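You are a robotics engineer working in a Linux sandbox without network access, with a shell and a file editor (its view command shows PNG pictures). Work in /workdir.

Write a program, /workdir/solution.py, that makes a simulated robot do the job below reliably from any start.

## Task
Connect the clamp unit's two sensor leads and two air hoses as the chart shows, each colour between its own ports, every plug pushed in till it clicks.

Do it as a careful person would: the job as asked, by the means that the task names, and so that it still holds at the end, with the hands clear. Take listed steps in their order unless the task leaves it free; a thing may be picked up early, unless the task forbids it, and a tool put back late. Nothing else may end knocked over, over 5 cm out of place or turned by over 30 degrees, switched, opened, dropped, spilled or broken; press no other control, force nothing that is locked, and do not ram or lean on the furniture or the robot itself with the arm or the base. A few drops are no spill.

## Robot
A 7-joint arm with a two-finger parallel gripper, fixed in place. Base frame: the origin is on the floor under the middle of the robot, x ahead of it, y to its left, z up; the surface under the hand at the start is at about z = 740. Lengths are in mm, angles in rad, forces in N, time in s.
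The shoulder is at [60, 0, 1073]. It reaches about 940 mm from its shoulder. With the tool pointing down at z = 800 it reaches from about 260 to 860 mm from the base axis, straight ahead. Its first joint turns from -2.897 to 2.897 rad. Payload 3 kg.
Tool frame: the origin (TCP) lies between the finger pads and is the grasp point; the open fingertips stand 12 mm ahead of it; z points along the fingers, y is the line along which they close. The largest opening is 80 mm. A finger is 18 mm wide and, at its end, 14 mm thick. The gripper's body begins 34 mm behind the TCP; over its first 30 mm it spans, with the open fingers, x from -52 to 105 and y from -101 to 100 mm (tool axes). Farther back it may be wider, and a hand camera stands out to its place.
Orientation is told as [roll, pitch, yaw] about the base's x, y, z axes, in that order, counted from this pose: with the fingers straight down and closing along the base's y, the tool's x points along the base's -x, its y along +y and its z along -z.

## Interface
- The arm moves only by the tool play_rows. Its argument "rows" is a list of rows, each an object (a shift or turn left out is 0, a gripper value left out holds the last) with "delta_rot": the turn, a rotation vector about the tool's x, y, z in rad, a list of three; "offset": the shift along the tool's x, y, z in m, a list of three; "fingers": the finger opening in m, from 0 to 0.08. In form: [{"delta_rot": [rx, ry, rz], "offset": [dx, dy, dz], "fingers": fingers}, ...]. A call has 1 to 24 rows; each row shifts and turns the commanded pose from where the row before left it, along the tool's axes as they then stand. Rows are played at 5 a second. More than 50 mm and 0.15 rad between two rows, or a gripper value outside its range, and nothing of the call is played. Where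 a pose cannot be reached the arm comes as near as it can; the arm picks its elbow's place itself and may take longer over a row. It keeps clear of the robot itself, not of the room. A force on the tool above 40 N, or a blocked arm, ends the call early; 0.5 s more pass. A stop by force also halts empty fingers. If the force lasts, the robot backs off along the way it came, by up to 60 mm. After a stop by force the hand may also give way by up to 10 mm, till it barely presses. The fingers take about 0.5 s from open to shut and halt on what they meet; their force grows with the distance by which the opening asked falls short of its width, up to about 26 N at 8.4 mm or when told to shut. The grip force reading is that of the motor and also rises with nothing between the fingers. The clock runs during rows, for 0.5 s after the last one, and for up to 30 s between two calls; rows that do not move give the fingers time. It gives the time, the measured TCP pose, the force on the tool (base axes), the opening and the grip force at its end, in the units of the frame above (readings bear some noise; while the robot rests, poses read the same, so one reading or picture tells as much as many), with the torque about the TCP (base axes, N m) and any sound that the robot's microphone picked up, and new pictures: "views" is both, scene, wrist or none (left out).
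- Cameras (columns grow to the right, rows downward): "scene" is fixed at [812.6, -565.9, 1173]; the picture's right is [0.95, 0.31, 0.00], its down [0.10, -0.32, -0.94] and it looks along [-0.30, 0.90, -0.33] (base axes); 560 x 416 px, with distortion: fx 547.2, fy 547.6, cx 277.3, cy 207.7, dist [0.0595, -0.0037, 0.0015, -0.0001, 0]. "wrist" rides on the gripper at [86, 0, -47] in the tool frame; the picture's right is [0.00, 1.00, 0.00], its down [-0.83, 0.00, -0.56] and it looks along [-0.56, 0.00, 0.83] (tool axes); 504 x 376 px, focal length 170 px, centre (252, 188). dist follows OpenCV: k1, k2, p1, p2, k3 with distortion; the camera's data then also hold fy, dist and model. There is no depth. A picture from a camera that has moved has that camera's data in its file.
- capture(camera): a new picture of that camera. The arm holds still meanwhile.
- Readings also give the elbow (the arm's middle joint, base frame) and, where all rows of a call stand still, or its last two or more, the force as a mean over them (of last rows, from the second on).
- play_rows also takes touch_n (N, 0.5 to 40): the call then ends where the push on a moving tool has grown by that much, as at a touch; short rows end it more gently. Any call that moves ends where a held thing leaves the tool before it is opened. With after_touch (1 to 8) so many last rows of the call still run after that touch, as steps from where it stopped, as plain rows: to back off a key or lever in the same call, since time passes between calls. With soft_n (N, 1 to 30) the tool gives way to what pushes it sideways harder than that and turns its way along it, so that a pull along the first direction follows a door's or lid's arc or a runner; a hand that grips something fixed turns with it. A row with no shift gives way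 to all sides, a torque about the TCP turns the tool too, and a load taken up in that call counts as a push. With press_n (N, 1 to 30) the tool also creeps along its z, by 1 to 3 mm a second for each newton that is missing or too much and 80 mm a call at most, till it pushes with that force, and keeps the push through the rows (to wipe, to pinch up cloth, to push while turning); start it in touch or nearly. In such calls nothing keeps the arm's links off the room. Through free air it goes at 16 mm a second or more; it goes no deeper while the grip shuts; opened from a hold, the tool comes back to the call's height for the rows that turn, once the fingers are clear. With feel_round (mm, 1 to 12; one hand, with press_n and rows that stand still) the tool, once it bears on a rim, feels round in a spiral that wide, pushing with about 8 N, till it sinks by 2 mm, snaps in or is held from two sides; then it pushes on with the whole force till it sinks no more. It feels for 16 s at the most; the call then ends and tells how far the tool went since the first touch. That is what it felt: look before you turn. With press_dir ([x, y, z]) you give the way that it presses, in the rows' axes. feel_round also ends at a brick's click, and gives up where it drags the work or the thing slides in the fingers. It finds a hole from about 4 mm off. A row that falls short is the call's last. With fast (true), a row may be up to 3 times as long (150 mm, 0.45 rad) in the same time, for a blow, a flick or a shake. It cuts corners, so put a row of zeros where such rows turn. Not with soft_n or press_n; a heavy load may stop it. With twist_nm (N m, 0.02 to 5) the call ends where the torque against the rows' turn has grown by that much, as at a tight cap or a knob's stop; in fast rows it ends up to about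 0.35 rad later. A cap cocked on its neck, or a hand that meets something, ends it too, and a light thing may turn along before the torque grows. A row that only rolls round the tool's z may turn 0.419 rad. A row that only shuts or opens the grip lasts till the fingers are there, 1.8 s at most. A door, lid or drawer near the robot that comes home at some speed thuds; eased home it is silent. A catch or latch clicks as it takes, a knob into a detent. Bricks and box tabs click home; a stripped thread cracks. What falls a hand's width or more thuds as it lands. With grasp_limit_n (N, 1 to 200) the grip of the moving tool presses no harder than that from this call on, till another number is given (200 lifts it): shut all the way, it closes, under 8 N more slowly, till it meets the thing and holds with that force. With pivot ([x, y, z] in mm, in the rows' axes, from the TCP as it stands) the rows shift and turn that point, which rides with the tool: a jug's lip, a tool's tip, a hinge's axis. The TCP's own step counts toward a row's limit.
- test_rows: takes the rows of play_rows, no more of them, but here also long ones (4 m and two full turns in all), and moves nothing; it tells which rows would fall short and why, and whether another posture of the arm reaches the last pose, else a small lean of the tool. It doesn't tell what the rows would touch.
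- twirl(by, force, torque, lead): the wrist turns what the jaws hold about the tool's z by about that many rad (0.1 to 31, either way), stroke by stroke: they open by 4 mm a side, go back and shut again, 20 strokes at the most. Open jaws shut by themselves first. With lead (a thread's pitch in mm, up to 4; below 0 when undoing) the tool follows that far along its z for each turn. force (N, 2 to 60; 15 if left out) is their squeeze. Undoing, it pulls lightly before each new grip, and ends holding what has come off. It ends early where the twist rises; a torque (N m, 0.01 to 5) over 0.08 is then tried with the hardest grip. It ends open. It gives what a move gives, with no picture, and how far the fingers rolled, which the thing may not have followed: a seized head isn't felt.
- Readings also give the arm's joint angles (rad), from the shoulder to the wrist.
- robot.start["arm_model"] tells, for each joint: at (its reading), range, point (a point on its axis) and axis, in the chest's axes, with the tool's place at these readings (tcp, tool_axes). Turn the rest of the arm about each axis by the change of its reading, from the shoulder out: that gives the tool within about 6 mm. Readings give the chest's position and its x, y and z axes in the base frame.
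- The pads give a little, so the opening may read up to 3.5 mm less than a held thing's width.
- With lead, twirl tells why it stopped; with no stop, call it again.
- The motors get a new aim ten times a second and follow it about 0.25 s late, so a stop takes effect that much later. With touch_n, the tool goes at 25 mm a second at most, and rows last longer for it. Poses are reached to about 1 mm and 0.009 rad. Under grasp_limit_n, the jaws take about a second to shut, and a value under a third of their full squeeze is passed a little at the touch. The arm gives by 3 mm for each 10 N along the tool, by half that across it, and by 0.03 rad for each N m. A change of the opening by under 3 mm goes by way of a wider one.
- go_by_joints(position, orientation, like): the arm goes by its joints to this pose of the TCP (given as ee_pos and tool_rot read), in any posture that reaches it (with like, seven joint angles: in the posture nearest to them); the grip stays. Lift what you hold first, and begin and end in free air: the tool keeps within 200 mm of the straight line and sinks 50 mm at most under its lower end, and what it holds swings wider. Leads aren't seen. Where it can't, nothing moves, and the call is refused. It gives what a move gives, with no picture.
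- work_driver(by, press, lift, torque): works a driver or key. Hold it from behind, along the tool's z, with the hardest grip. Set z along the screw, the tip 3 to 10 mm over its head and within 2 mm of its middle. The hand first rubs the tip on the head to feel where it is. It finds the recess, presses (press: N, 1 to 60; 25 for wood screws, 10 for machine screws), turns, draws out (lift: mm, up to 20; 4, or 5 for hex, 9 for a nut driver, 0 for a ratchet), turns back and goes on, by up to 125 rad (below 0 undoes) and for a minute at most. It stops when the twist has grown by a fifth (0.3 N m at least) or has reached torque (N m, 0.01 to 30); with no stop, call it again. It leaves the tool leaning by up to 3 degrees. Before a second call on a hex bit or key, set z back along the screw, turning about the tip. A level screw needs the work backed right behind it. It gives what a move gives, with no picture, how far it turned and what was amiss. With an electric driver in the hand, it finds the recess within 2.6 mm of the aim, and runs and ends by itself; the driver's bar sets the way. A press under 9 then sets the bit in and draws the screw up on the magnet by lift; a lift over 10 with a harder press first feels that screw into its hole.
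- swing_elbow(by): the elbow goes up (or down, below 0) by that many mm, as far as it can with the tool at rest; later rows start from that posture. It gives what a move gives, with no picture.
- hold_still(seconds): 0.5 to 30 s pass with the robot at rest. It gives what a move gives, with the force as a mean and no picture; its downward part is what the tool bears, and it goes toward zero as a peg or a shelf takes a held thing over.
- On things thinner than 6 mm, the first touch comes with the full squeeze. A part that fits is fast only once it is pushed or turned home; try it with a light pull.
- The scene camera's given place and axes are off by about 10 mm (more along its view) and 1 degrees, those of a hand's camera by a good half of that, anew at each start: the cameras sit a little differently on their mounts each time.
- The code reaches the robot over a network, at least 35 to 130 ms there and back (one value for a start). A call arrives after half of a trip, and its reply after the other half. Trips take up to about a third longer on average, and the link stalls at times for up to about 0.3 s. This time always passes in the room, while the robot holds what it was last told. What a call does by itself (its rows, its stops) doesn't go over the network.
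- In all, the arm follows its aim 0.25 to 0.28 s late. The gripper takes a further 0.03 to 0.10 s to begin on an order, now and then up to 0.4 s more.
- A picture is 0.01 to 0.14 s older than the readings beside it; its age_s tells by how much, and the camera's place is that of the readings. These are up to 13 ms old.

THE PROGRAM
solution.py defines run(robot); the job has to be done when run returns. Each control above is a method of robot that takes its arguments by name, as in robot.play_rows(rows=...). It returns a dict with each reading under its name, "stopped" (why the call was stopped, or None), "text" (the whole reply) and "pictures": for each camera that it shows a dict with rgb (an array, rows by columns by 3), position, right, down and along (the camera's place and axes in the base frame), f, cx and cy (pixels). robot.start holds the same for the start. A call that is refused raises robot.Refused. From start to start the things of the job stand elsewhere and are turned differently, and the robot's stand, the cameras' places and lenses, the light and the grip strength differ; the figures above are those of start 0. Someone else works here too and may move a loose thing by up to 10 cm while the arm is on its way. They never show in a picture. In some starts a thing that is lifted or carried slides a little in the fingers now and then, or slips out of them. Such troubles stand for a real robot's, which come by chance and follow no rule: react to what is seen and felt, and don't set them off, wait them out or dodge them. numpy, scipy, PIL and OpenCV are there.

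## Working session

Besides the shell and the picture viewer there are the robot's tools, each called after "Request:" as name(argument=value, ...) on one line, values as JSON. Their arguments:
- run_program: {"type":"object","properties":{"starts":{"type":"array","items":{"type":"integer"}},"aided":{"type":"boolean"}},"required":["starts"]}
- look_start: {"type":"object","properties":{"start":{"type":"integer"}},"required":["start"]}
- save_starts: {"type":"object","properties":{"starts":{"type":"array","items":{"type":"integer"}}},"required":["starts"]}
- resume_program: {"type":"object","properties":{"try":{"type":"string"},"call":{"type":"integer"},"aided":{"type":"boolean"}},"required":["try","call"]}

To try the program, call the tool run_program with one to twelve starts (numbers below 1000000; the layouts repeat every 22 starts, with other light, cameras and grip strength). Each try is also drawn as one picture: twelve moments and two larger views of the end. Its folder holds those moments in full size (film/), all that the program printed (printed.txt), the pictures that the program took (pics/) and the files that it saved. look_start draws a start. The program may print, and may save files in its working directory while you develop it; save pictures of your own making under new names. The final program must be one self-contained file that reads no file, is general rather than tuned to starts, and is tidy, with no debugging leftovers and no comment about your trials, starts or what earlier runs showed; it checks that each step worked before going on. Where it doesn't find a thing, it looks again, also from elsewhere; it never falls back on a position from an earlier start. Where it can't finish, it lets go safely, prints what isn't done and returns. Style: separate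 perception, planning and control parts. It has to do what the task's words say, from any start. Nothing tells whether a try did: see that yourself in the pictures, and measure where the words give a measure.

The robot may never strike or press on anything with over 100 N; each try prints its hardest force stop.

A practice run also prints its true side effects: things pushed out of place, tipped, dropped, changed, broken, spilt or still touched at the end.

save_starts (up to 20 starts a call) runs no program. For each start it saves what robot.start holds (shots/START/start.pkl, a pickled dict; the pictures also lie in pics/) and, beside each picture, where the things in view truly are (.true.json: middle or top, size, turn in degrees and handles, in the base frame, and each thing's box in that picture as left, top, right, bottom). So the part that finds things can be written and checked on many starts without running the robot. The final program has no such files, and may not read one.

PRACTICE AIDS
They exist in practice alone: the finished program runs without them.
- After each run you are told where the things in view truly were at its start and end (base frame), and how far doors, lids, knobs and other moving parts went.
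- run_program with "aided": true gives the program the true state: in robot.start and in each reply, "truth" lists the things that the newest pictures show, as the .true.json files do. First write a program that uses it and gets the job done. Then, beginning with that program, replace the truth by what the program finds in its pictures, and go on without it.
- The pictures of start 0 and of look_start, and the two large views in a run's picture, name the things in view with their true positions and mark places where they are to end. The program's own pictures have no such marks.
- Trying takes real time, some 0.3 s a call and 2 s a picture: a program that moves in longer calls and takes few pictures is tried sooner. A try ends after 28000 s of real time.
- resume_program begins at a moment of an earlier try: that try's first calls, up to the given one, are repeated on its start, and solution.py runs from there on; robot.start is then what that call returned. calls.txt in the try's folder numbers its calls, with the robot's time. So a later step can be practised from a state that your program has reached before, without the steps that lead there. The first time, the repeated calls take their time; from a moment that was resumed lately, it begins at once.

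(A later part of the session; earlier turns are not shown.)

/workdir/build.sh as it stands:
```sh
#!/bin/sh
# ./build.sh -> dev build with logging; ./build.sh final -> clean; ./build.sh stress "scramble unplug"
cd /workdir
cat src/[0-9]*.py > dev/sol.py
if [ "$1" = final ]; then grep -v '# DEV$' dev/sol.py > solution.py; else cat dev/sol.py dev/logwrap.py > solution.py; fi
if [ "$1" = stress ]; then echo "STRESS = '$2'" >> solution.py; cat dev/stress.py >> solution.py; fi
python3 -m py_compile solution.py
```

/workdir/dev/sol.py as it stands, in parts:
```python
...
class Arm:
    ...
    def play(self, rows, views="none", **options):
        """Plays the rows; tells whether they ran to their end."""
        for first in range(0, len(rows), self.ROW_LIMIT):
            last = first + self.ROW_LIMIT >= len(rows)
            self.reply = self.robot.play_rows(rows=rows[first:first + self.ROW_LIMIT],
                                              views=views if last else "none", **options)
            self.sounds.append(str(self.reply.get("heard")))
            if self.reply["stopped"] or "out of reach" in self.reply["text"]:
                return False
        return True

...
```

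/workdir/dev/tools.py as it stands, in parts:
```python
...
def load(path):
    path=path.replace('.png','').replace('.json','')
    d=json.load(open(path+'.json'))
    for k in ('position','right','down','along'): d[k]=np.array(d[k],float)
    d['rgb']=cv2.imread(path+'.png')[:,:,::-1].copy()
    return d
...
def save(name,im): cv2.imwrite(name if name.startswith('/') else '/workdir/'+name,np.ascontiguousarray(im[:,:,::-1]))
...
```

```bash
cd /workdir && cat src/80_survey.py
```

```text
# Poses of the tool in the unit's axes: a place, then yaw, pitch and roll in degrees.
FRONT_POSE = ((172, -90, 100), 0, -15, 0)
CALIBRATION_POSES = (((70, -75, 45), -40, -10, 0), ((100, -70, 70), 0, -10, 25), ((110, -75, 30), 0, -10, 0),
                     ((172, -30, 95), 0, 15, 0), ((240, -75, 30), 0, -10, 0), ((245, -70, 70), 0, -10, -25),
                     ((275, -75, 45), 40, -10, 0))
CHART_POSES = (((172, 40, 240), 0, -25, 0), ((90, 10, 240), 0, -25, 0), ((250, 10, 240), 0, -25, 0),
               ((172, 70, 280), 0, -15, 0))
LOOKOUTS = ((-130, -90, 170), (480, -90, 170), (172, -110, 170))
MORE_LOOKOUTS = ((-40, -170, 140), (380, -170, 140), (-220, -30, 200), (560, -70, 200), (172, -200, 140))
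TRACING_PLACES = ((-90, 30, 140), (0, -60, 130), (90, 30, 140), (0, 130, 210))      # from a lead's middle
MIDDLE_PLACE = (172, -90, 170)
TRAVEL_HEIGHT, CARRY_HEIGHT = 45.0, 32.0        # of the TCP over the ports
NARROW = 20.0                                   # the fingers' opening between plugs in their ports


def before_unit(unit, place, yaw, pitch, roll):
    return tool_pose(unit.to_world(place), facing(unit) + np.radians(yaw), *np.radians([pitch, roll]))


def survey_unit(arm, scene, first_view):
    """Finds the clamp unit and, on its ports, calibrates the hand's camera."""
    score, unit = find_unit([scene, first_view])
    middle = unit.to_world([UNIT_MIDDLE, 0, 0]) if score > 0.15 else arm.pose.origin
    for turn in (0.0, 0.3, -0.3, 0.7, -0.7, 1.1, -1.1):
        arm.unwind()
        high = perch(yaw_of(middle - SHOULDER) + turn)
        view = arm.look(at_height(arm.pose, high.origin[2]), high)
        fits = (find_unit(views) for views in ([scene, view], [view]))
        unit = next((pose for score, pose in fits if score > 0.35), None)
        if unit is None:
            continue
        front = before_unit(unit, *FRONT_POSE)
        arm.move(at_height(front, high.origin[2] - 40))
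        close = [arm.look(front, touch_n=6)]
        for _ in range(2):
            score, unit = lock_on_ports(close[0], unit)
        if score > 0.45:
            close += [arm.look_near(before_unit(unit, *pose)) for pose in CALIBRATION_POSES]
            mount, unit, misfit, count = calibrate(close, unit, arm.given_mount)
            note("calibration", lock=score, misfit=misfit, count=count, unit=unit.origin)  # DEV
            if misfit < 0.6 and count >= 5:
                arm.mount = mount
                return unit
    raise Trouble("the clamp unit was not found")


def survey_chart(arm, unit):
    """Finds the chart and reads it."""
    for pose in CHART_POSES:
        view = arm.look_near(before_unit(unit, *pose))
        score, chart = find_chart([view], unit)
        wiring = read_chart(view, chart)
        note("chart", score=score, read=bool(wiring))  # DEV
        if score > 0.25 and wiring:
            arm.unwind()
            arm.move(before_unit(unit, MIDDLE_PLACE, 0, 0, 0), fingers=OPENING)
            return chart, wiring
    raise Trouble("the chart could not be read")


def survey(arm):
    """The site, as it is found in one of three attempts."""
    views = View.of(arm.reply["pictures"]["scene"]), arm.wrist_view()
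    for _ in range(3):
        try:
            unit = survey_unit(arm, *views)
            return Site(unit, *survey_chart(arm, unit))
        except (Trouble, arm.robot.Refused) as trouble:
            print("Setback:", trouble)
    raise Trouble("the equipment could not be made out")


class Hand:
    """Looks at the bench and handles plugs and cables, checking each thing that it does."""

    def __init__(self, arm, site):
        self.arm, self.site = arm, site
        self.held = None                # the pose of a held plug in the tool's axes
        self.put_down_at = None         # the tool's pose for laying that plug down, if need be

    def way_to(self, goal):
        height = self.site.unit.origin[2] + (TRAVEL_HEIGHT if self.held is None else CARRY_HEIGHT)
        return self.site.route(self.arm.pose, goal, height, self.held)

    def sight_from(self, lookout):
        return BenchSight(self.arm.look_near(*self.way_to(lookout)), self.site.unit, self.site.solids())

    def close_sight(self, pose):
        """Edges up to a pose near the bench or the unit, and looks."""
        return BenchSight(self.arm.look(pose, touch_n=7), self.site.unit, self.site.solids())

    def leads_in(self, sight):
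        return sight.leads({colour: self.site.seats(colour) for colour in self.site.wiring})

    def find_leads(self, colours, thorough):
        """Looks from one place after another till one of these leads is found; gives all leads as seen."""
        site, sightings = self.site, {colour: [] for colour in self.site.wiring}
        wanted = [colour for colour in colours if site.anchors(colour)] or colours
        ports = [PORTS[port] for colour in colours for port in site.wiring[colour]]
        side = min(ports) if np.mean(ports) < UNIT_MIDDLE else max(ports)
        places = sorted(LOOKOUTS, key=lambda place: abs(place[0] - side)) + list(MORE_LOOKOUTS)
        lookouts = [pose for pose in map(site.before, places) if reachable(pose) and site.clearance([pose]) > MARGIN]

        def look_from(pose):
            for colour, lead in self.leads_in(self.sight_from(pose)).items():
                sightings[colour].append(lead)
            return {colour: merged(seen) for colour, seen in sightings.items()}

        leads = look_from(lookouts[0])
        for count, lookout in enumerate(lookouts[1:]):
            far = [plug.origin for colour in wanted if leads[colour].distance == sightings[colour][-1].distance > 345
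                   for plug in leads[colour].plugs]
            nearer = site.lookout_over(np.mean(far, axis=0)) if far else None
            if nearer is not None:
                leads = look_from(nearer)
            found = max(len(leads[colour].plugs) / len(site.free_ports(colour)) for colour in wanted)
            if count >= thorough and (found == 1 or (found > 0 and count >= 2)):
                break
            leads = look_from(lookout)
        return leads

    def trace(self, leads, colour):
        """Looks at one lead from all sides; gives the leads with their cables at their true heights."""
        site, middle = self.site, leads[colour].points.mean(0)
        poses = [site.lookout_over(middle + site.unit.axes @ [aside, beyond, 0], height)
                 for aside, beyond, height in TRACING_PLACES]
        sights = [self.sight_from(pose) for pose in filter(None, poses)]
        return {colour: replace(lead, points=cable_in_space(sights, colour)) for colour, lead in leads.items()}

    def hover(self, tool):
        """Goes to a little over a grip and looks at it."""
        self.arm.move(*self.way_to(tool.moved(UP * HOVER)))
        return self.close_sight(tool.moved(UP * HOVER))

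    def descend(self, goal):
        """Lowers the tool to the goal, or to just over what it meets; tells how far short it is."""
        arm = self.arm
        arm.move(at_height(goal, arm.pose.origin[2] - 4), touch_n=6)
        for height, step in ((13.0, 4), (4.0, 2.5), (0.0, 1.5)):
            if not arm.try_move(goal.moved(UP * height), step=step, rest=2, touch_n=4) or arm.force[2] > 2.5:
                arm.move(arm.pose.moved(UP * 1.0))
                break
        return arm.pose.origin[2] - goal.origin[2]

    def rise(self):
        self.arm.move(self.arm.pose.moved(UP * HOVER), step=15)

    def pinch(self, step):
        """Pinches the step's cable; one that lies on the bench is first found again from close by."""
        arm = self.arm
        sight = self.hover(step.tool)
        tool = step.tool if is_raised(self.site, step.tool) else sight.cable_under(step.colour, step.tool)
        if tool is None:
            raise Trouble("the cable is not where it was")
        note("cable", shift=step.tool.to_local(tool.origin)[1], turn=wrap(tool_yaw(tool) - tool_yaw(step.tool)))  # DEV
        turn = wrap(tool_yaw(tool) - tool_yaw(step.tool))
        poses = [tool_pose(tool.origin, tool_yaw(tool) - np.clip(turn, -skew, skew), tool_pitch(tool))
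                 for skew in SKEWS + (0.65,)]
        tool = next((pose for pose in poses if reachable(pose, -4) and self.site.clearance([pose]) > MARGIN - 2), None)
        if tool is None:
            raise Trouble("the cable cannot be pinched where it lies")
        self.descend(tool)
        width = arm.set_fingers(0)
        note("pinch", short=arm.pose.origin[2] - tool.origin[2], width=width, pitch=tool_pitch(tool), at=place_of(self.site, tool), to=place_of(self.site, step.goal))  # DEV
        if not 0.4 < width < 9.5:
            raise Trouble("the cable was missed")

    def drag(self, step):
        """Draws the pinched cable to the step's goal and lets go; one that goes taut is taken back."""
        arm = self.arm
        way = arch(arm.pose, step.goal, step.rise)
        drawn = arm.try_move(*way, touch_n=6)
        if drawn:
            arm.try_move(step.goal.moved(UP * 4), step=3, touch_n=3)
        else:
            reached = np.argmin([np.linalg.norm(pose.origin - arm.pose.origin) for pose in way])
            arm.try_move(*way[:max(reached, 1)][::-1], way[0].moved(UP * (4 - DRAG_LIFT)), touch_n=6)
        arm.set_fingers(OPENING + 20 if step.rise else OPENING)     # wide, so that no bight stays on a pad
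        self.rise()
        arm.set_fingers(OPENING)
        if not drawn:
            raise Trouble("the cable is caught")

    def take(self, step):
        """Finds the step's plug again from close by and grips it."""
        plug, tool = step.plug, step.tool
        for _ in range(3):
            above = tool
            leads = self.leads_in(self.hover(above))
            near = [seen for seen in leads[step.colour].plugs if np.linalg.norm(seen.origin - plug.origin) < 25]
            if not near:
                raise Trouble("the plug is not where it was")
            plug = min(near, key=lambda seen: np.linalg.norm(seen.origin - plug.origin))
            _, tool = best_grip(self.site, plug, Clutter.of(leads, apart_from=plug))
            note("close", off=step.plug.to_local(plug.origin), turn=wrap(yaw_of(plug.axes[:, 0]) - yaw_of(step.plug.axes[:, 0])), cost=_, pitch=tool and tool_pitch(tool))  # DEV
            if tool is None:
                raise Trouble("the plug cannot be taken where it lies")
            if np.linalg.norm(tool.origin - above.origin) < 9 and tool.axes[:, 0] @ above.axes[:, 0] > 0.9:
                break
        self.come_down_on(tool)
        self.grip(plug)

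    def come_down_on(self, tool):
        if self.descend(tool) > 5.5:
            raise Trouble("the fingers came down on something")

    def grip(self, plug):
        width = self.arm.set_fingers(0)
        note("grip", width=width)  # DEV
        if not 11.5 < width < 15.5:
            raise Trouble("the plug is not alone between the fingers")
        self.put_down_at = tool = self.arm.pose
        self.held = tool.inverse().carry(lying(plug.origin, tool_yaw(tool)))
        self.held.origin[1] = 0.0

    def check_hold(self, colour, port):
        """Looks at the held plug before its port and takes account of how far it has slid or tipped."""
        sight = self.close_sight(self.tool_for(port, NOSE_LENGTH[is_air_port(port)] + 18))
        tool = self.arm.pose
        plug, quality = held_plug(sight, colour, tool.carry(self.held))
        note("hold", quality=quality, moved=tool.carry(self.held).to_local(plug.origin), tip=np.degrees(np.arcsin(plug.axes[2, 0])), width=self.arm.opening)  # DEV
        keep("hold", (colour, self.held))  # DEV
        if self.arm.opening < 11 or quality < 0.6:
            raise Trouble("the plug is not seen in the fingers")
        self.held = tool.inverse().carry(plug)
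        x, _, z = self.held.origin
        self.held.origin[1] = 0.0
        seat = self.tool_for(port, 0)
        if not (-13 < x < 4 and 1.5 < z < 14.5 and reachable(seat, -4) and self.site.clearance([seat]) > -3):
            raise Trouble("the plug sits badly in the fingers")

    def tool_for(self, port, out):
        """The tool's pose that has the held plug so far out of its seat in a port."""
        return self.site.seated(port, out).carry(self.held.inverse())

    def carry(self, step):
        """Brings the held plug, and its lead after it, before its port."""
        site, start = self.site, self.arm.pose
        goal = self.tool_for(step.port, NOSE_LENGTH[is_air_port(step.port)] + 18)
        above = at_height(goal, site.unit.origin[2] + CARRY_HEIGHT)
        if step.hoist is not None:
            way = site.hoisting_route(start, above, step.hoist, self.held)
        elif site.anchors(step.colour):
            way = self.way_to(goal)
        else:
            way = site.towing_route(start, above, self.held)
        self.arm.move(*way, touch_n=7)

    def insert(self, colour, port):
        """Pushes the held plug into its port till it clicks, and lets go."""
        arm, nose = self.arm, NOSE_LENGTH[is_air_port(port)]
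        for higher in (0.0, 0.0, -3.5, 3.5):
            self.check_hold(colour, port)
            arm.try_move(self.tool_for(port, nose + 4).moved(UP * higher), step=5, rest=1, touch_n=6)
            if self.push_home(self.tool_for(port, -8).moved(UP * higher)):
                return self.release(colour, port)
            self.back_out()
        raise Trouble("the plug did not click into " + port)

    def back_out(self):
        self.arm.try_move(self.arm.pose.moved(-24 * self.site.unit.axes[:, 1]), step=3, touch_n=20)

    def push_home(self, goal, clicked=False):
        """Pushes, feeling round if need be; tells whether the plug clicked in and bears a light pull."""
        arm, inward, since = self.arm, self.site.unit.axes[:, 1], len(self.arm.sounds)
        arm.try_move(goal, step=2, touch_n=15)
        note("push", clicked=arm.heard(since, "snap"), miss=self.site.unit.axes.T @ (arm.pose.origin - goal.origin) + [0, 8, 0])  # DEV
        if not (clicked or arm.heard(since, "snap", "click")) and arm.opening > 11:
            arm.play([{}] * 4, press_n=17, feel_round=6, press_dir=(inward @ arm.pose.axes).tolist())
            note("feel", clicked=arm.heard(since, "snap"), miss=self.site.unit.axes.T @ (arm.pose.origin - goal.origin) + [0, 8, 0])  # DEV
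        if not (clicked or arm.heard(since, "snap", "click")):
            return False
        home = arm.pose
        arm.try_move(home.moved(-10 * inward), step=0.5, touch_n=4)
        note("pull", stopped=bool(arm.reply["stopped"]), moved=(home.origin - arm.pose.origin) @ inward)  # DEV
        return (home.origin - arm.pose.origin) @ inward < 2.5 and not arm.heard(since, "pop")

    def release(self, colour, port):
        self.site.connected[port], self.held = colour, None
        self.arm.set_fingers(NARROW)
        self.rise()
        self.arm.set_fingers(OPENING)

    def push_again(self, port):
        """Feels for the plug in a port and pushes it home; an empty port counts as free again."""
        seat = self.site.seated(port)
        tool = tool_pose(seat.to_world([-GRIP_BEHIND - 1, 0, 6]), facing(self.site.unit))
        self.arm.move(*self.way_to(tool), fingers=NARROW)
        self.come_down_on(tool)
        colour = self.site.connected.pop(port)
        self.grip(seat)
        self.put_down_at = None
        if not self.push_home(self.tool_for(port, -8), clicked=True):
            self.back_out()
            raise Trouble("the plug does not hold in " + port)
        self.release(colour, port)

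    def let_go(self):
        """Lays a held plug down, at the place for it or else before the unit, and takes the hand up."""
        arm, site = self.arm, self.site
        if self.held is not None and arm.opening > 11:
            x, y, _ = site.unit.to_local(arm.pose.origin)
            place = site.unit.to_world([x, min(y, -110), 0])
            ahead = site.over_bench(place, facing(site.unit), tool_pitch(arm.pose), 2)
            for spot in filter(None, (self.put_down_at, ahead)):
                try:
                    arm.move(*self.way_to(spot), touch_n=7)
                    break
                except Trouble:
                    continue
            arm.try_move(at_height(arm.pose, spot.origin[2] + 0.5), step=4, touch_n=3)
        self.held = None
        arm.set_fingers(max(NARROW, min(arm.opening + 4, 28)))
        arm.try_move(arm.pose.moved(UP * HOVER), step=15)
        arm.set_fingers(OPENING)
```

```bash
cd /workdir && cat > dev/sheet.py <<'E'
import sys, glob, os
from PIL import Image, ImageDraw
run=sys.argv[1]; a=int(sys.argv[2]); b=int(sys.argv[3]); cols=int(sys.argv[4]) if len(sys.argv)>4 else 7
out=sys.argv[5] if len(sys.argv)>5 else 'a'
ps=[p for p in sorted(glob.glob(f'/workdir/runs/{run}/pics/*_wrist.png')) if a<=int(os.path.basename(p)[:3])<=b]
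W=1980//cols; H=W*376//504
im=Image.new('RGB',(W*cols,H*((len(ps)+cols-1)//cols)))
for k,p in enumerate(ps):
    x=Image.open(p).convert('RGB').resize((W,H),Image.LANCZOS)
    ImageDraw.Draw(x).text((3,3),os.path.basename(p)[:3],fill=(255,0,255))
    im.paste(x,((k%cols)*W,(k//cols)*H))
im.save(f'/workdir/v/{out}.png'); print(len(ps),im.size)
E
python3 dev/sheet.py 028_start98 20 260 7 a; python3 dev/sheet.py 028_start99 20 160 7 b
```

```text
40 (1974, 1260)
21 (1974, 630)
```

View /workdir/v/a.png

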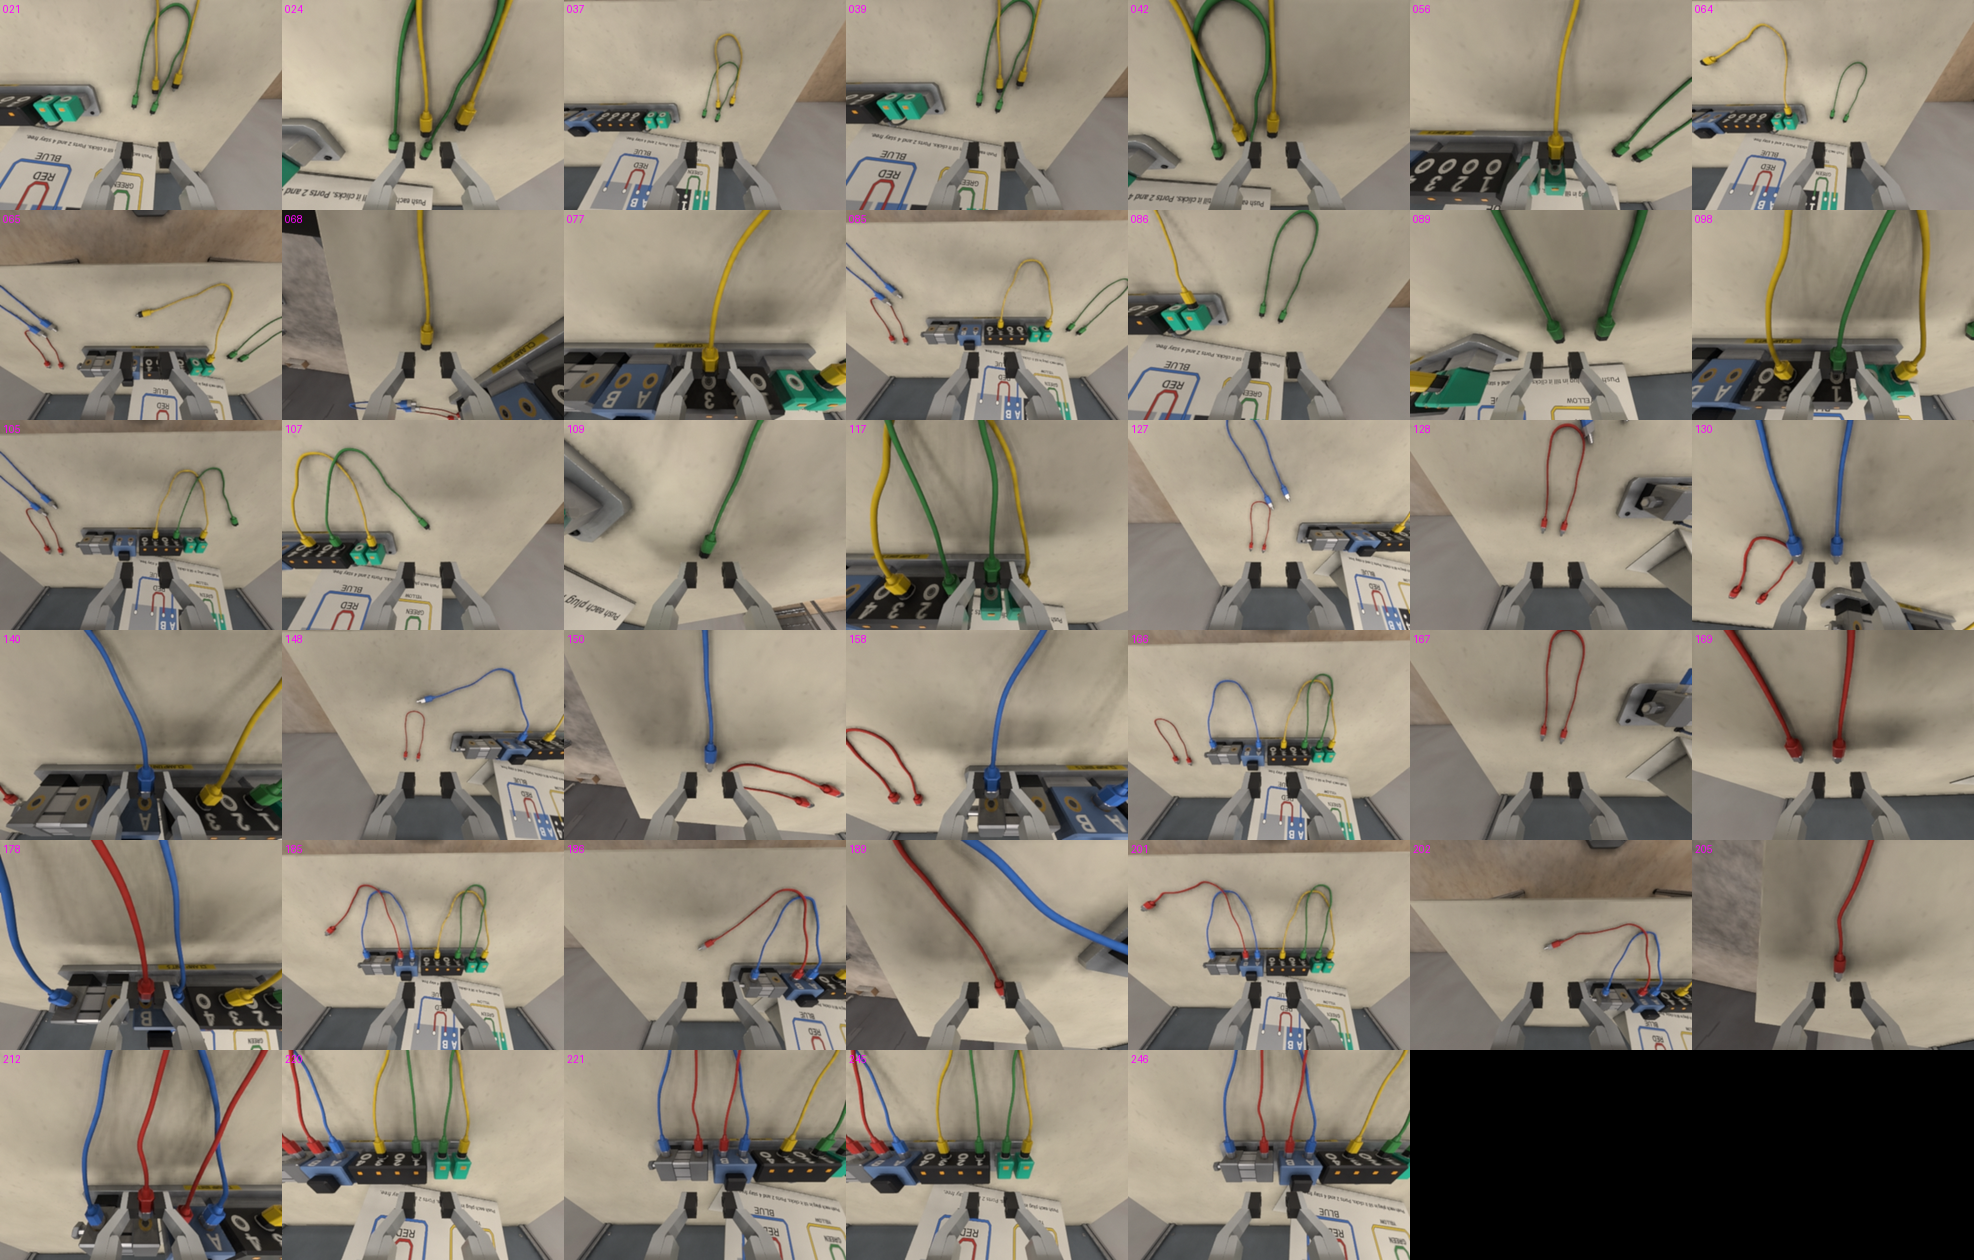

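View /workdir/v/b.png

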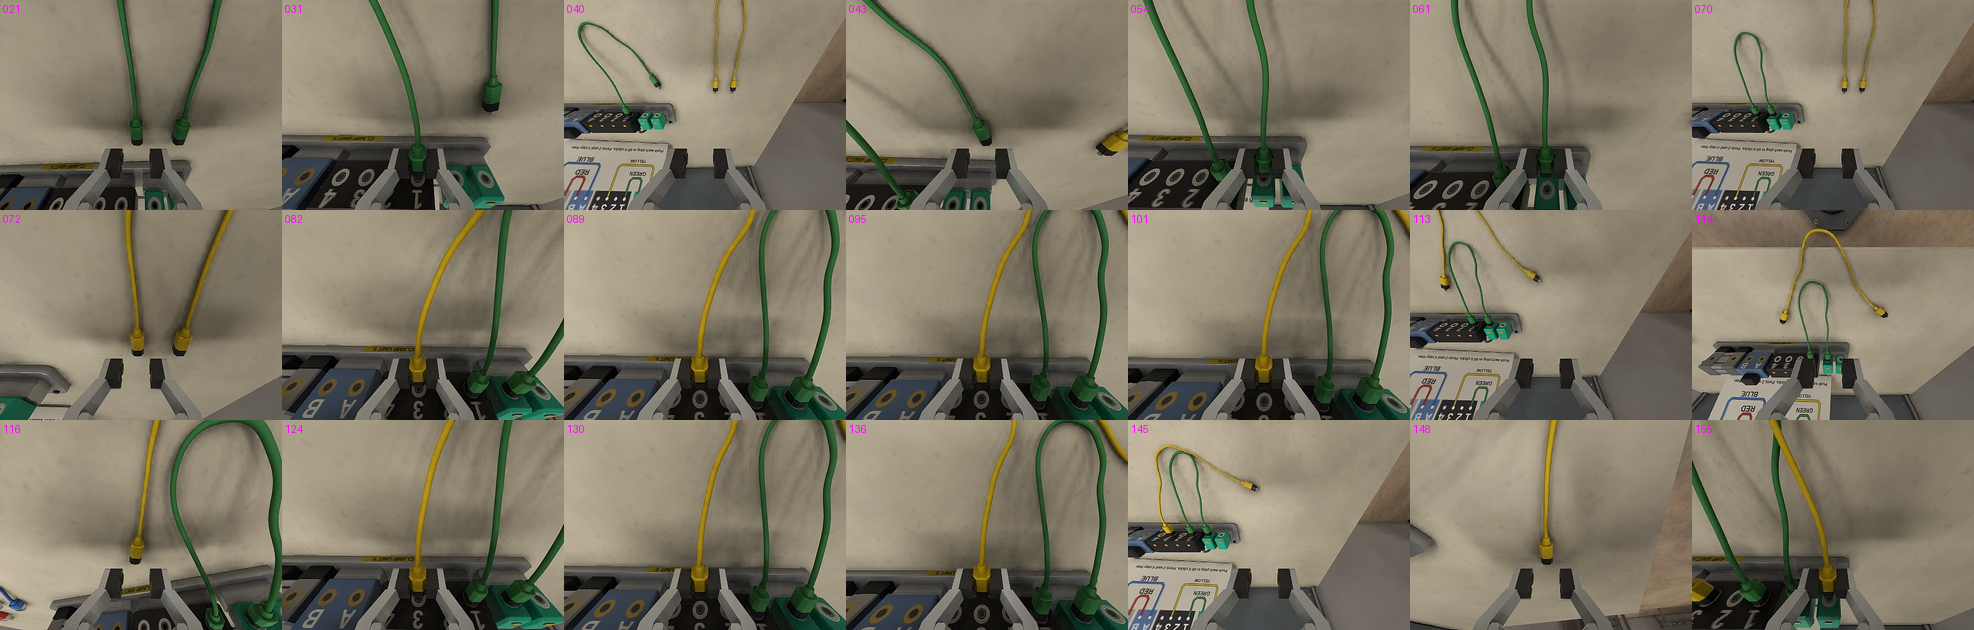

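```bash
cd /workdir && ./build.sh
```

```text
(no output)
```

Request:
run_program(starts=[99,96,98], aided=true)

```text
start 99: the program ran to its end; ended at 482 s after 162 calls; force stops 0; side effects: none; picture: runs/029_start99/film.png
truly, at the start (base frame, mm): yellow sensor lead middle [136.0, 441.0, 743.0]; yellow sensor plug middle [193.0, 536.0, 747.0], turned -44.0 degrees; yellow sensor plug middle [229.0, 501.0, 747.0], turned -44.0 degrees; green sensor lead middle [270.0, 282.0, 743.0]; green sensor plug middle [333.0, 373.0, 747.0], turned -48.0 degrees; green sensor plug middle [367.0, 336.0, 747.0], turned -48.0 degrees; blue air hose middle [595.0, 42.0, 743.0]; blue air plug middle [694.0, 96.0, 747.0], turned -74.0 degrees; blue air plug middle [707.0, 48.0, 747.0], turned -74.0 degrees; red air hose middle [751.0, -52.0, 743.0]; red air plug middle [816.0, 39.0, 747.0], turned -49.0 degrees; red air plug middle [849.0, 2.0, 747.0], turned -49.0 degrees
truly, at the end (base frame, mm): yellow sensor lead middle [360.0, 303.0, 771.0]; yellow sensor plug middle [384.0, 423.0, 792.0], turned -45.0 degrees; yellow sensor plug middle [481.0, 326.0, 792.0], turned -45.0 degrees; green sensor lead middle [351.0, 309.0, 768.0]; green sensor plug middle [408.0, 399.0, 792.0], turned -44.0 degrees; green sensor plug middle [439.0, 368.0, 792.0], turned -45.0 degrees; blue air hose middle [508.0, 156.0, 767.0]; blue air plug middle [533.0, 276.0, 792.0], turned -45.0 degrees; blue air plug middle [628.0, 182.0, 792.0], turned -46.0 degrees; red air hose middle [498.0, 162.0, 769.0]; red air plug middle [557.0, 252.0, 792.0], turned -45.0 degrees; red air plug middle [587.0, 222.0, 792.0], turned -45.0 degrees; wiring chart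 middle [768.0, 462.0, 873.0], turned -50.0 degrees
All eight plugs have clicked into their ports.

start 96: the program ran to its end; ended at 612 s after 197 calls; force stops 0; side effects: none; picture: runs/029_start96/film.png
truly, at the start (base frame, mm): yellow sensor lead middle [415.0, 549.0, 743.0]; yellow sensor plug middle [426.0, 659.0, 747.0], turned -19.0 degrees; yellow sensor plug middle [473.0, 643.0, 747.0], turned -19.0 degrees; green sensor lead middle [306.0, 459.0, 743.0]; green sensor plug middle [406.0, 506.0, 747.0], turned -78.0 degrees; green sensor plug middle [416.0, 457.0, 747.0], turned -78.0 degrees; blue air hose middle [613.0, 69.0, 743.0]; blue air plug middle [697.0, 143.0, 747.0], turned -61.0 degrees; blue air plug middle [721.0, 99.0, 747.0], turned -61.0 degrees; red air hose middle [795.0, 177.0, 743.0]; red air plug middle [880.0, 252.0, 747.0], turned -63.0 degrees; red air plug middle [903.0, 207.0, 747.0], turned -63.0 degrees
truly, at the end (base frame, mm): yellow sensor lead middle [464.0, 345.0, 771.0]; yellow sensor plug middle [490.0, 459.0, 792.0], turned -45.0 degrees; yellow sensor plug middle [587.0, 361.0, 792.0], turned -45.0 degrees; green sensor lead middle [460.0, 344.0, 766.0]; green sensor plug middle [514.0, 435.0, 792.0], turned -45.0 degrees; green sensor plug middle [545.0, 404.0, 792.0], turned -45.0 degrees; blue air hose middle [614.0, 192.0, 768.0]; blue air plug middle [639.0, 312.0, 792.0], turned -45.0 degrees; blue air plug middle [734.0, 217.0, 792.0], turned -45.0 degrees; red air hose middle [603.0, 199.0, 769.0]; red air plug middle [664.0, 287.0, 792.0], turned -45.0 degrees; red air plug middle [693.0, 258.0, 792.0], turned -45.0 degrees; wiring chart middle [790.0, 599.0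, 873.0], turned -36.0 degrees
All eight plugs have clicked into their ports.

start 98: the program ran to its end; ended at 714 s after 235 calls; force stops 0; side effects: none; picture: runs/029_start98/film.png
truly, at the start (base frame, mm): yellow sensor lead middle [180.0, 625.0, 744.0]; yellow sensor plug middle [234.0, 713.0, 747.0], turned -52.0 degrees; yellow sensor plug middle [274.0, 691.0, 747.0], turned -45.0 degrees; green sensor lead middle [231.0, 655.0, 743.0]; green sensor plug middle [314.0, 732.0, 747.0], turned -61.0 degrees; green sensor plug middle [333.0, 685.0, 747.0], turned -56.0 degrees; blue air hose middle [624.0, 80.0, 743.0]; blue air plug middle [632.0, 192.0, 747.0], turned -17.0 degrees; blue air plug middle [680.0, 177.0, 747.0], turned -17.0 degrees; red air hose middle [754.0, 208.0, 743.0]; red air plug middle [828.0, 293.0, 747.0], turned -56.0 degrees; red air plug middle [856.0, 252.0, 747.0], turned -56.0 degrees
truly, at the end (base frame, mm): yellow sensor lead middle [374.0, 445.0, 772.0]; yellow sensor plug middle [481.0, 467.0, 792.0], turned -52.0 degrees; yellow sensor plug middle [384.0, 565.0, 792.0], turned -45.0 degrees; green sensor lead middle [341.0, 462.0, 777.0]; green sensor plug middle [408.0, 541.0, 792.0], turned -45.0 degrees; green sensor plug middle [439.0, 510.0, 792.0], turned -45.0 degrees; blue air hose middle [509.0, 299.0, 766.0]; blue air plug middle [533.0, 418.0, 792.0], turned -46.0 degrees; blue air plug middle [628.0, 323.0, 792.0], turned -45.0 degrees; red air hose middle [504.0, 303.0, 769.0]; red air plug middle [558.0, 393.0, 792.0], turned -45.0 degrees; red air plug middle [587.0, 364.0, 791.0], turned -45.0 degrees; wiring chart middle [607.0, 734.0, 873.0], turned -61.0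 degrees
Setback: the arm stopped in row 5: the held thing left the tool
Setback: the arm stopped in row 6: the held thing left the tool
All eight plugs have clicked into their ports.
```

```bash
cd /workdir && grep -E "calibration|hold|push|feel|pull|seat|grip" runs/029_start99/notes.txt | cut -c1-170; python3 - <<'E'
import json, numpy as np
from PIL import Image, ImageDraw
ids=['031','054','061','082','089','095','101','124','130','136','155']
im=Image.new('RGB',(6*330,2*500))
for k,i in enumerate(ids):
    j=json.load(open(f'/workdir/runs/028_start99/pics/{i}_wrist.json'))
    print(i,j['position'],j['along'],j['right'],j['age_s'])
    a=Image.open(f'/workdir/runs/028_start99/pics/{i}_wrist.png').convert('RGB').crop((205,235,293,368)).resize((330,500),Image.BICUBIC)
    a=Image.fromarray(np.clip((np.asarray(a)/255.)**0.6*255,0,255).astype('uint8'))
    ImageDraw.Draw(a).text((3,3),i,fill=(255,0,255))
    im.paste(a,((k%6)*330,(k//6)*500))
im.save('/workdir/v/a.png')
E
sed -n 60,125p runs/028_start99/calls.txt | tr '\n' ';' | sed 's/ play_rows//g'
```

```text
10 calibration lock=0.78 misfit=0.11 count=8 unit=[393.4,433.7,791.9]
20 grip width=13.50
22 hold quality=0.92 moved=[-1.0,0.7,0.9] tip=-0.05 width=13.50
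24 push clicked=True miss=[0.5,-0.6,0.2]
25 pull stopped=True moved=0.00
36 grip width=13.30
38 hold quality=0.91 moved=[-1.7,0.6,0.5] tip=-1.30 width=13.30
40 push clicked=True miss=[0.4,-0.6,0.2]
41 pull stopped=True moved=0.07
52 grip width=13.40
54 hold quality=0.93 moved=[-0.1,0.6,0.5] tip=1.42 width=13.40
56 push clicked=True miss=[0.2,0.4,0.1]
57 pull stopped=True moved=0.00
68 grip width=13.50
70 hold quality=0.93 moved=[-0.1,0.7,0.8] tip=0.22 width=13.50
72 push clicked=True miss=[0.6,0.4,0.2]
73 pull stopped=True moved=0.00
100 grip width=13.30
102 hold quality=0.90 moved=[-1.3,0.6,1.1] tip=0.73 width=13.30
104 push clicked=True miss=[0.8,-0.6,0.1]
105 pull stopped=True moved=0.00
116 grip width=13.30
118 hold quality=0.94 moved=[0.2,0.7,0.5] tip=-0.42 width=13.30
120 push clicked=True miss=[0.6,0.3,0.5]
121 pull stopped=True moved=0.00
133 grip width=13.70
135 hold quality=0.92 moved=[-0.6,0.7,1.0] tip=0.96 width=13.70
137 push clicked=False miss=[-0.8,-13.2,-1.6]
138 feel clicked=True miss=[0.5,-0.3,1.3]
139 pull stopped=True moved=0.00
151 grip width=13.30
153 hold quality=0.92 moved=[-0.7,0.7,0.8] tip=-0.41 width=13.30
155 push clicked=True miss=[0.3,-0.6,0.4]
156 pull stopped=True moved=0.00
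160 seat port=hub 1 out=-0.50 quality=0.92
160 seat port=sensor 2 out=-0.50 quality=0.88
160 seat port=hub 3 out=-1.00 quality=0.87
160 seat port=sensor 1 out=-1.00 quality=0.89
161 seat port=valve A out=-0.50 quality=0.79
161 seat port=cylinder 2 out=-0.50 quality=0.90
161 seat port=valve B out=0.00 quality=0.91
161 seat port=cylinder 1 out=0.00 quality=0.91
031 [352.4, 284.8, 847.3] [0.4023, 0.3981, -0.8244] [-0.7085, 0.7057, -0.005] 0.031
054 [320.5, 316.5, 847.7] [0.4031, 0.3948, -0.8256] [-0.7045, 0.7097, -0.0046] 0.045
061 [326.5, 318.7, 860.2] [0.2956, 0.298, -0.9076] [-0.7065, 0.7077, 0.0024] 0.042
082 [396.0, 242.2, 847.3] [0.3999, 0.393, -0.828] [-0.7088, 0.7054, -0.0075] 0.016
089 [399.1, 246.6, 864.2] [0.2863, 0.2783, -0.9169] [-0.7077, 0.7065, -0.0065] 0.047
095 [401.1, 250.5, 867.7] [0.2642, 0.2523, -0.9309] [-0.7037, 0.7104, -0.0072] 0.04
101 [404.0, 251.1, 868.8] [0.2438, 0.2368, -0.9404] [-0.7062, 0.708, -0.0049] 0.038
124 [395.5, 242.5, 847.0] [0.4031, 0.3974, -0.8244] [-0.7056, 0.7086, -0.0034] 0.04
130 [401.4, 248.7, 866.6] [0.27, 0.2589, -0.9274] [-0.7072, 0.707, -0.0085] 0.044
136 [405.9, 252.7, 870.9] [0.2165, 0.2205, -0.9511] [-0.7067, 0.7075, 0.0032] 0.026
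155 [298.2, 339.8, 847.5] [0.399, 0.3967, -0.8267] [-0.7044, 0.7098, 0.0005] 0.014
60 188.4 s;61 190.8 s;62 199.9 s;63 202.3 s;64 203.6 s;65 208.4 s;66 210.7 s;67 220.7 s;68 223.1 s;69 224.3 s;70 229.5 s;71 231.9 s;72 248.2 s;73 250.6 s;74 251.8 s;75 257.2 s;76 259.8 s;77 273.4 s;78 275.8 s;79 280.1 s;80 284.3 s;81 285.9 s;82 287.0 s;83 288.4 s;84 292.7 s;85 296.7 s;86 300.1 s;87 303.2 s;88 305.2 s;89 307.0 s;90 308.9 s;91 310.5 s;92 312.1 s;93 318.4 s;94 320.4 s;95 325.4 s;96 327.9 s;97 337.2 s;98 339.6 s;99 340.8 s;100 346.0 s;101 348.4 s;102 358.1 s;103 360.6 s;104 361.8 s;105 366.2 s;106 368.3 s;107 373.5 s;108 374.9 s;109 376.6 s;110 377.6 s;111 379.0 s;112 383.3 s;113 386.9 s;114 389.9 s;115 391.6 s;116 393.4 s;117 395.2 s;118 396.9 s;119 398.5 s;120 407.0 s;121 409.0 s;122 412.8 s;123 415.6 s;124 417.3 s;125 418.8 s;
```

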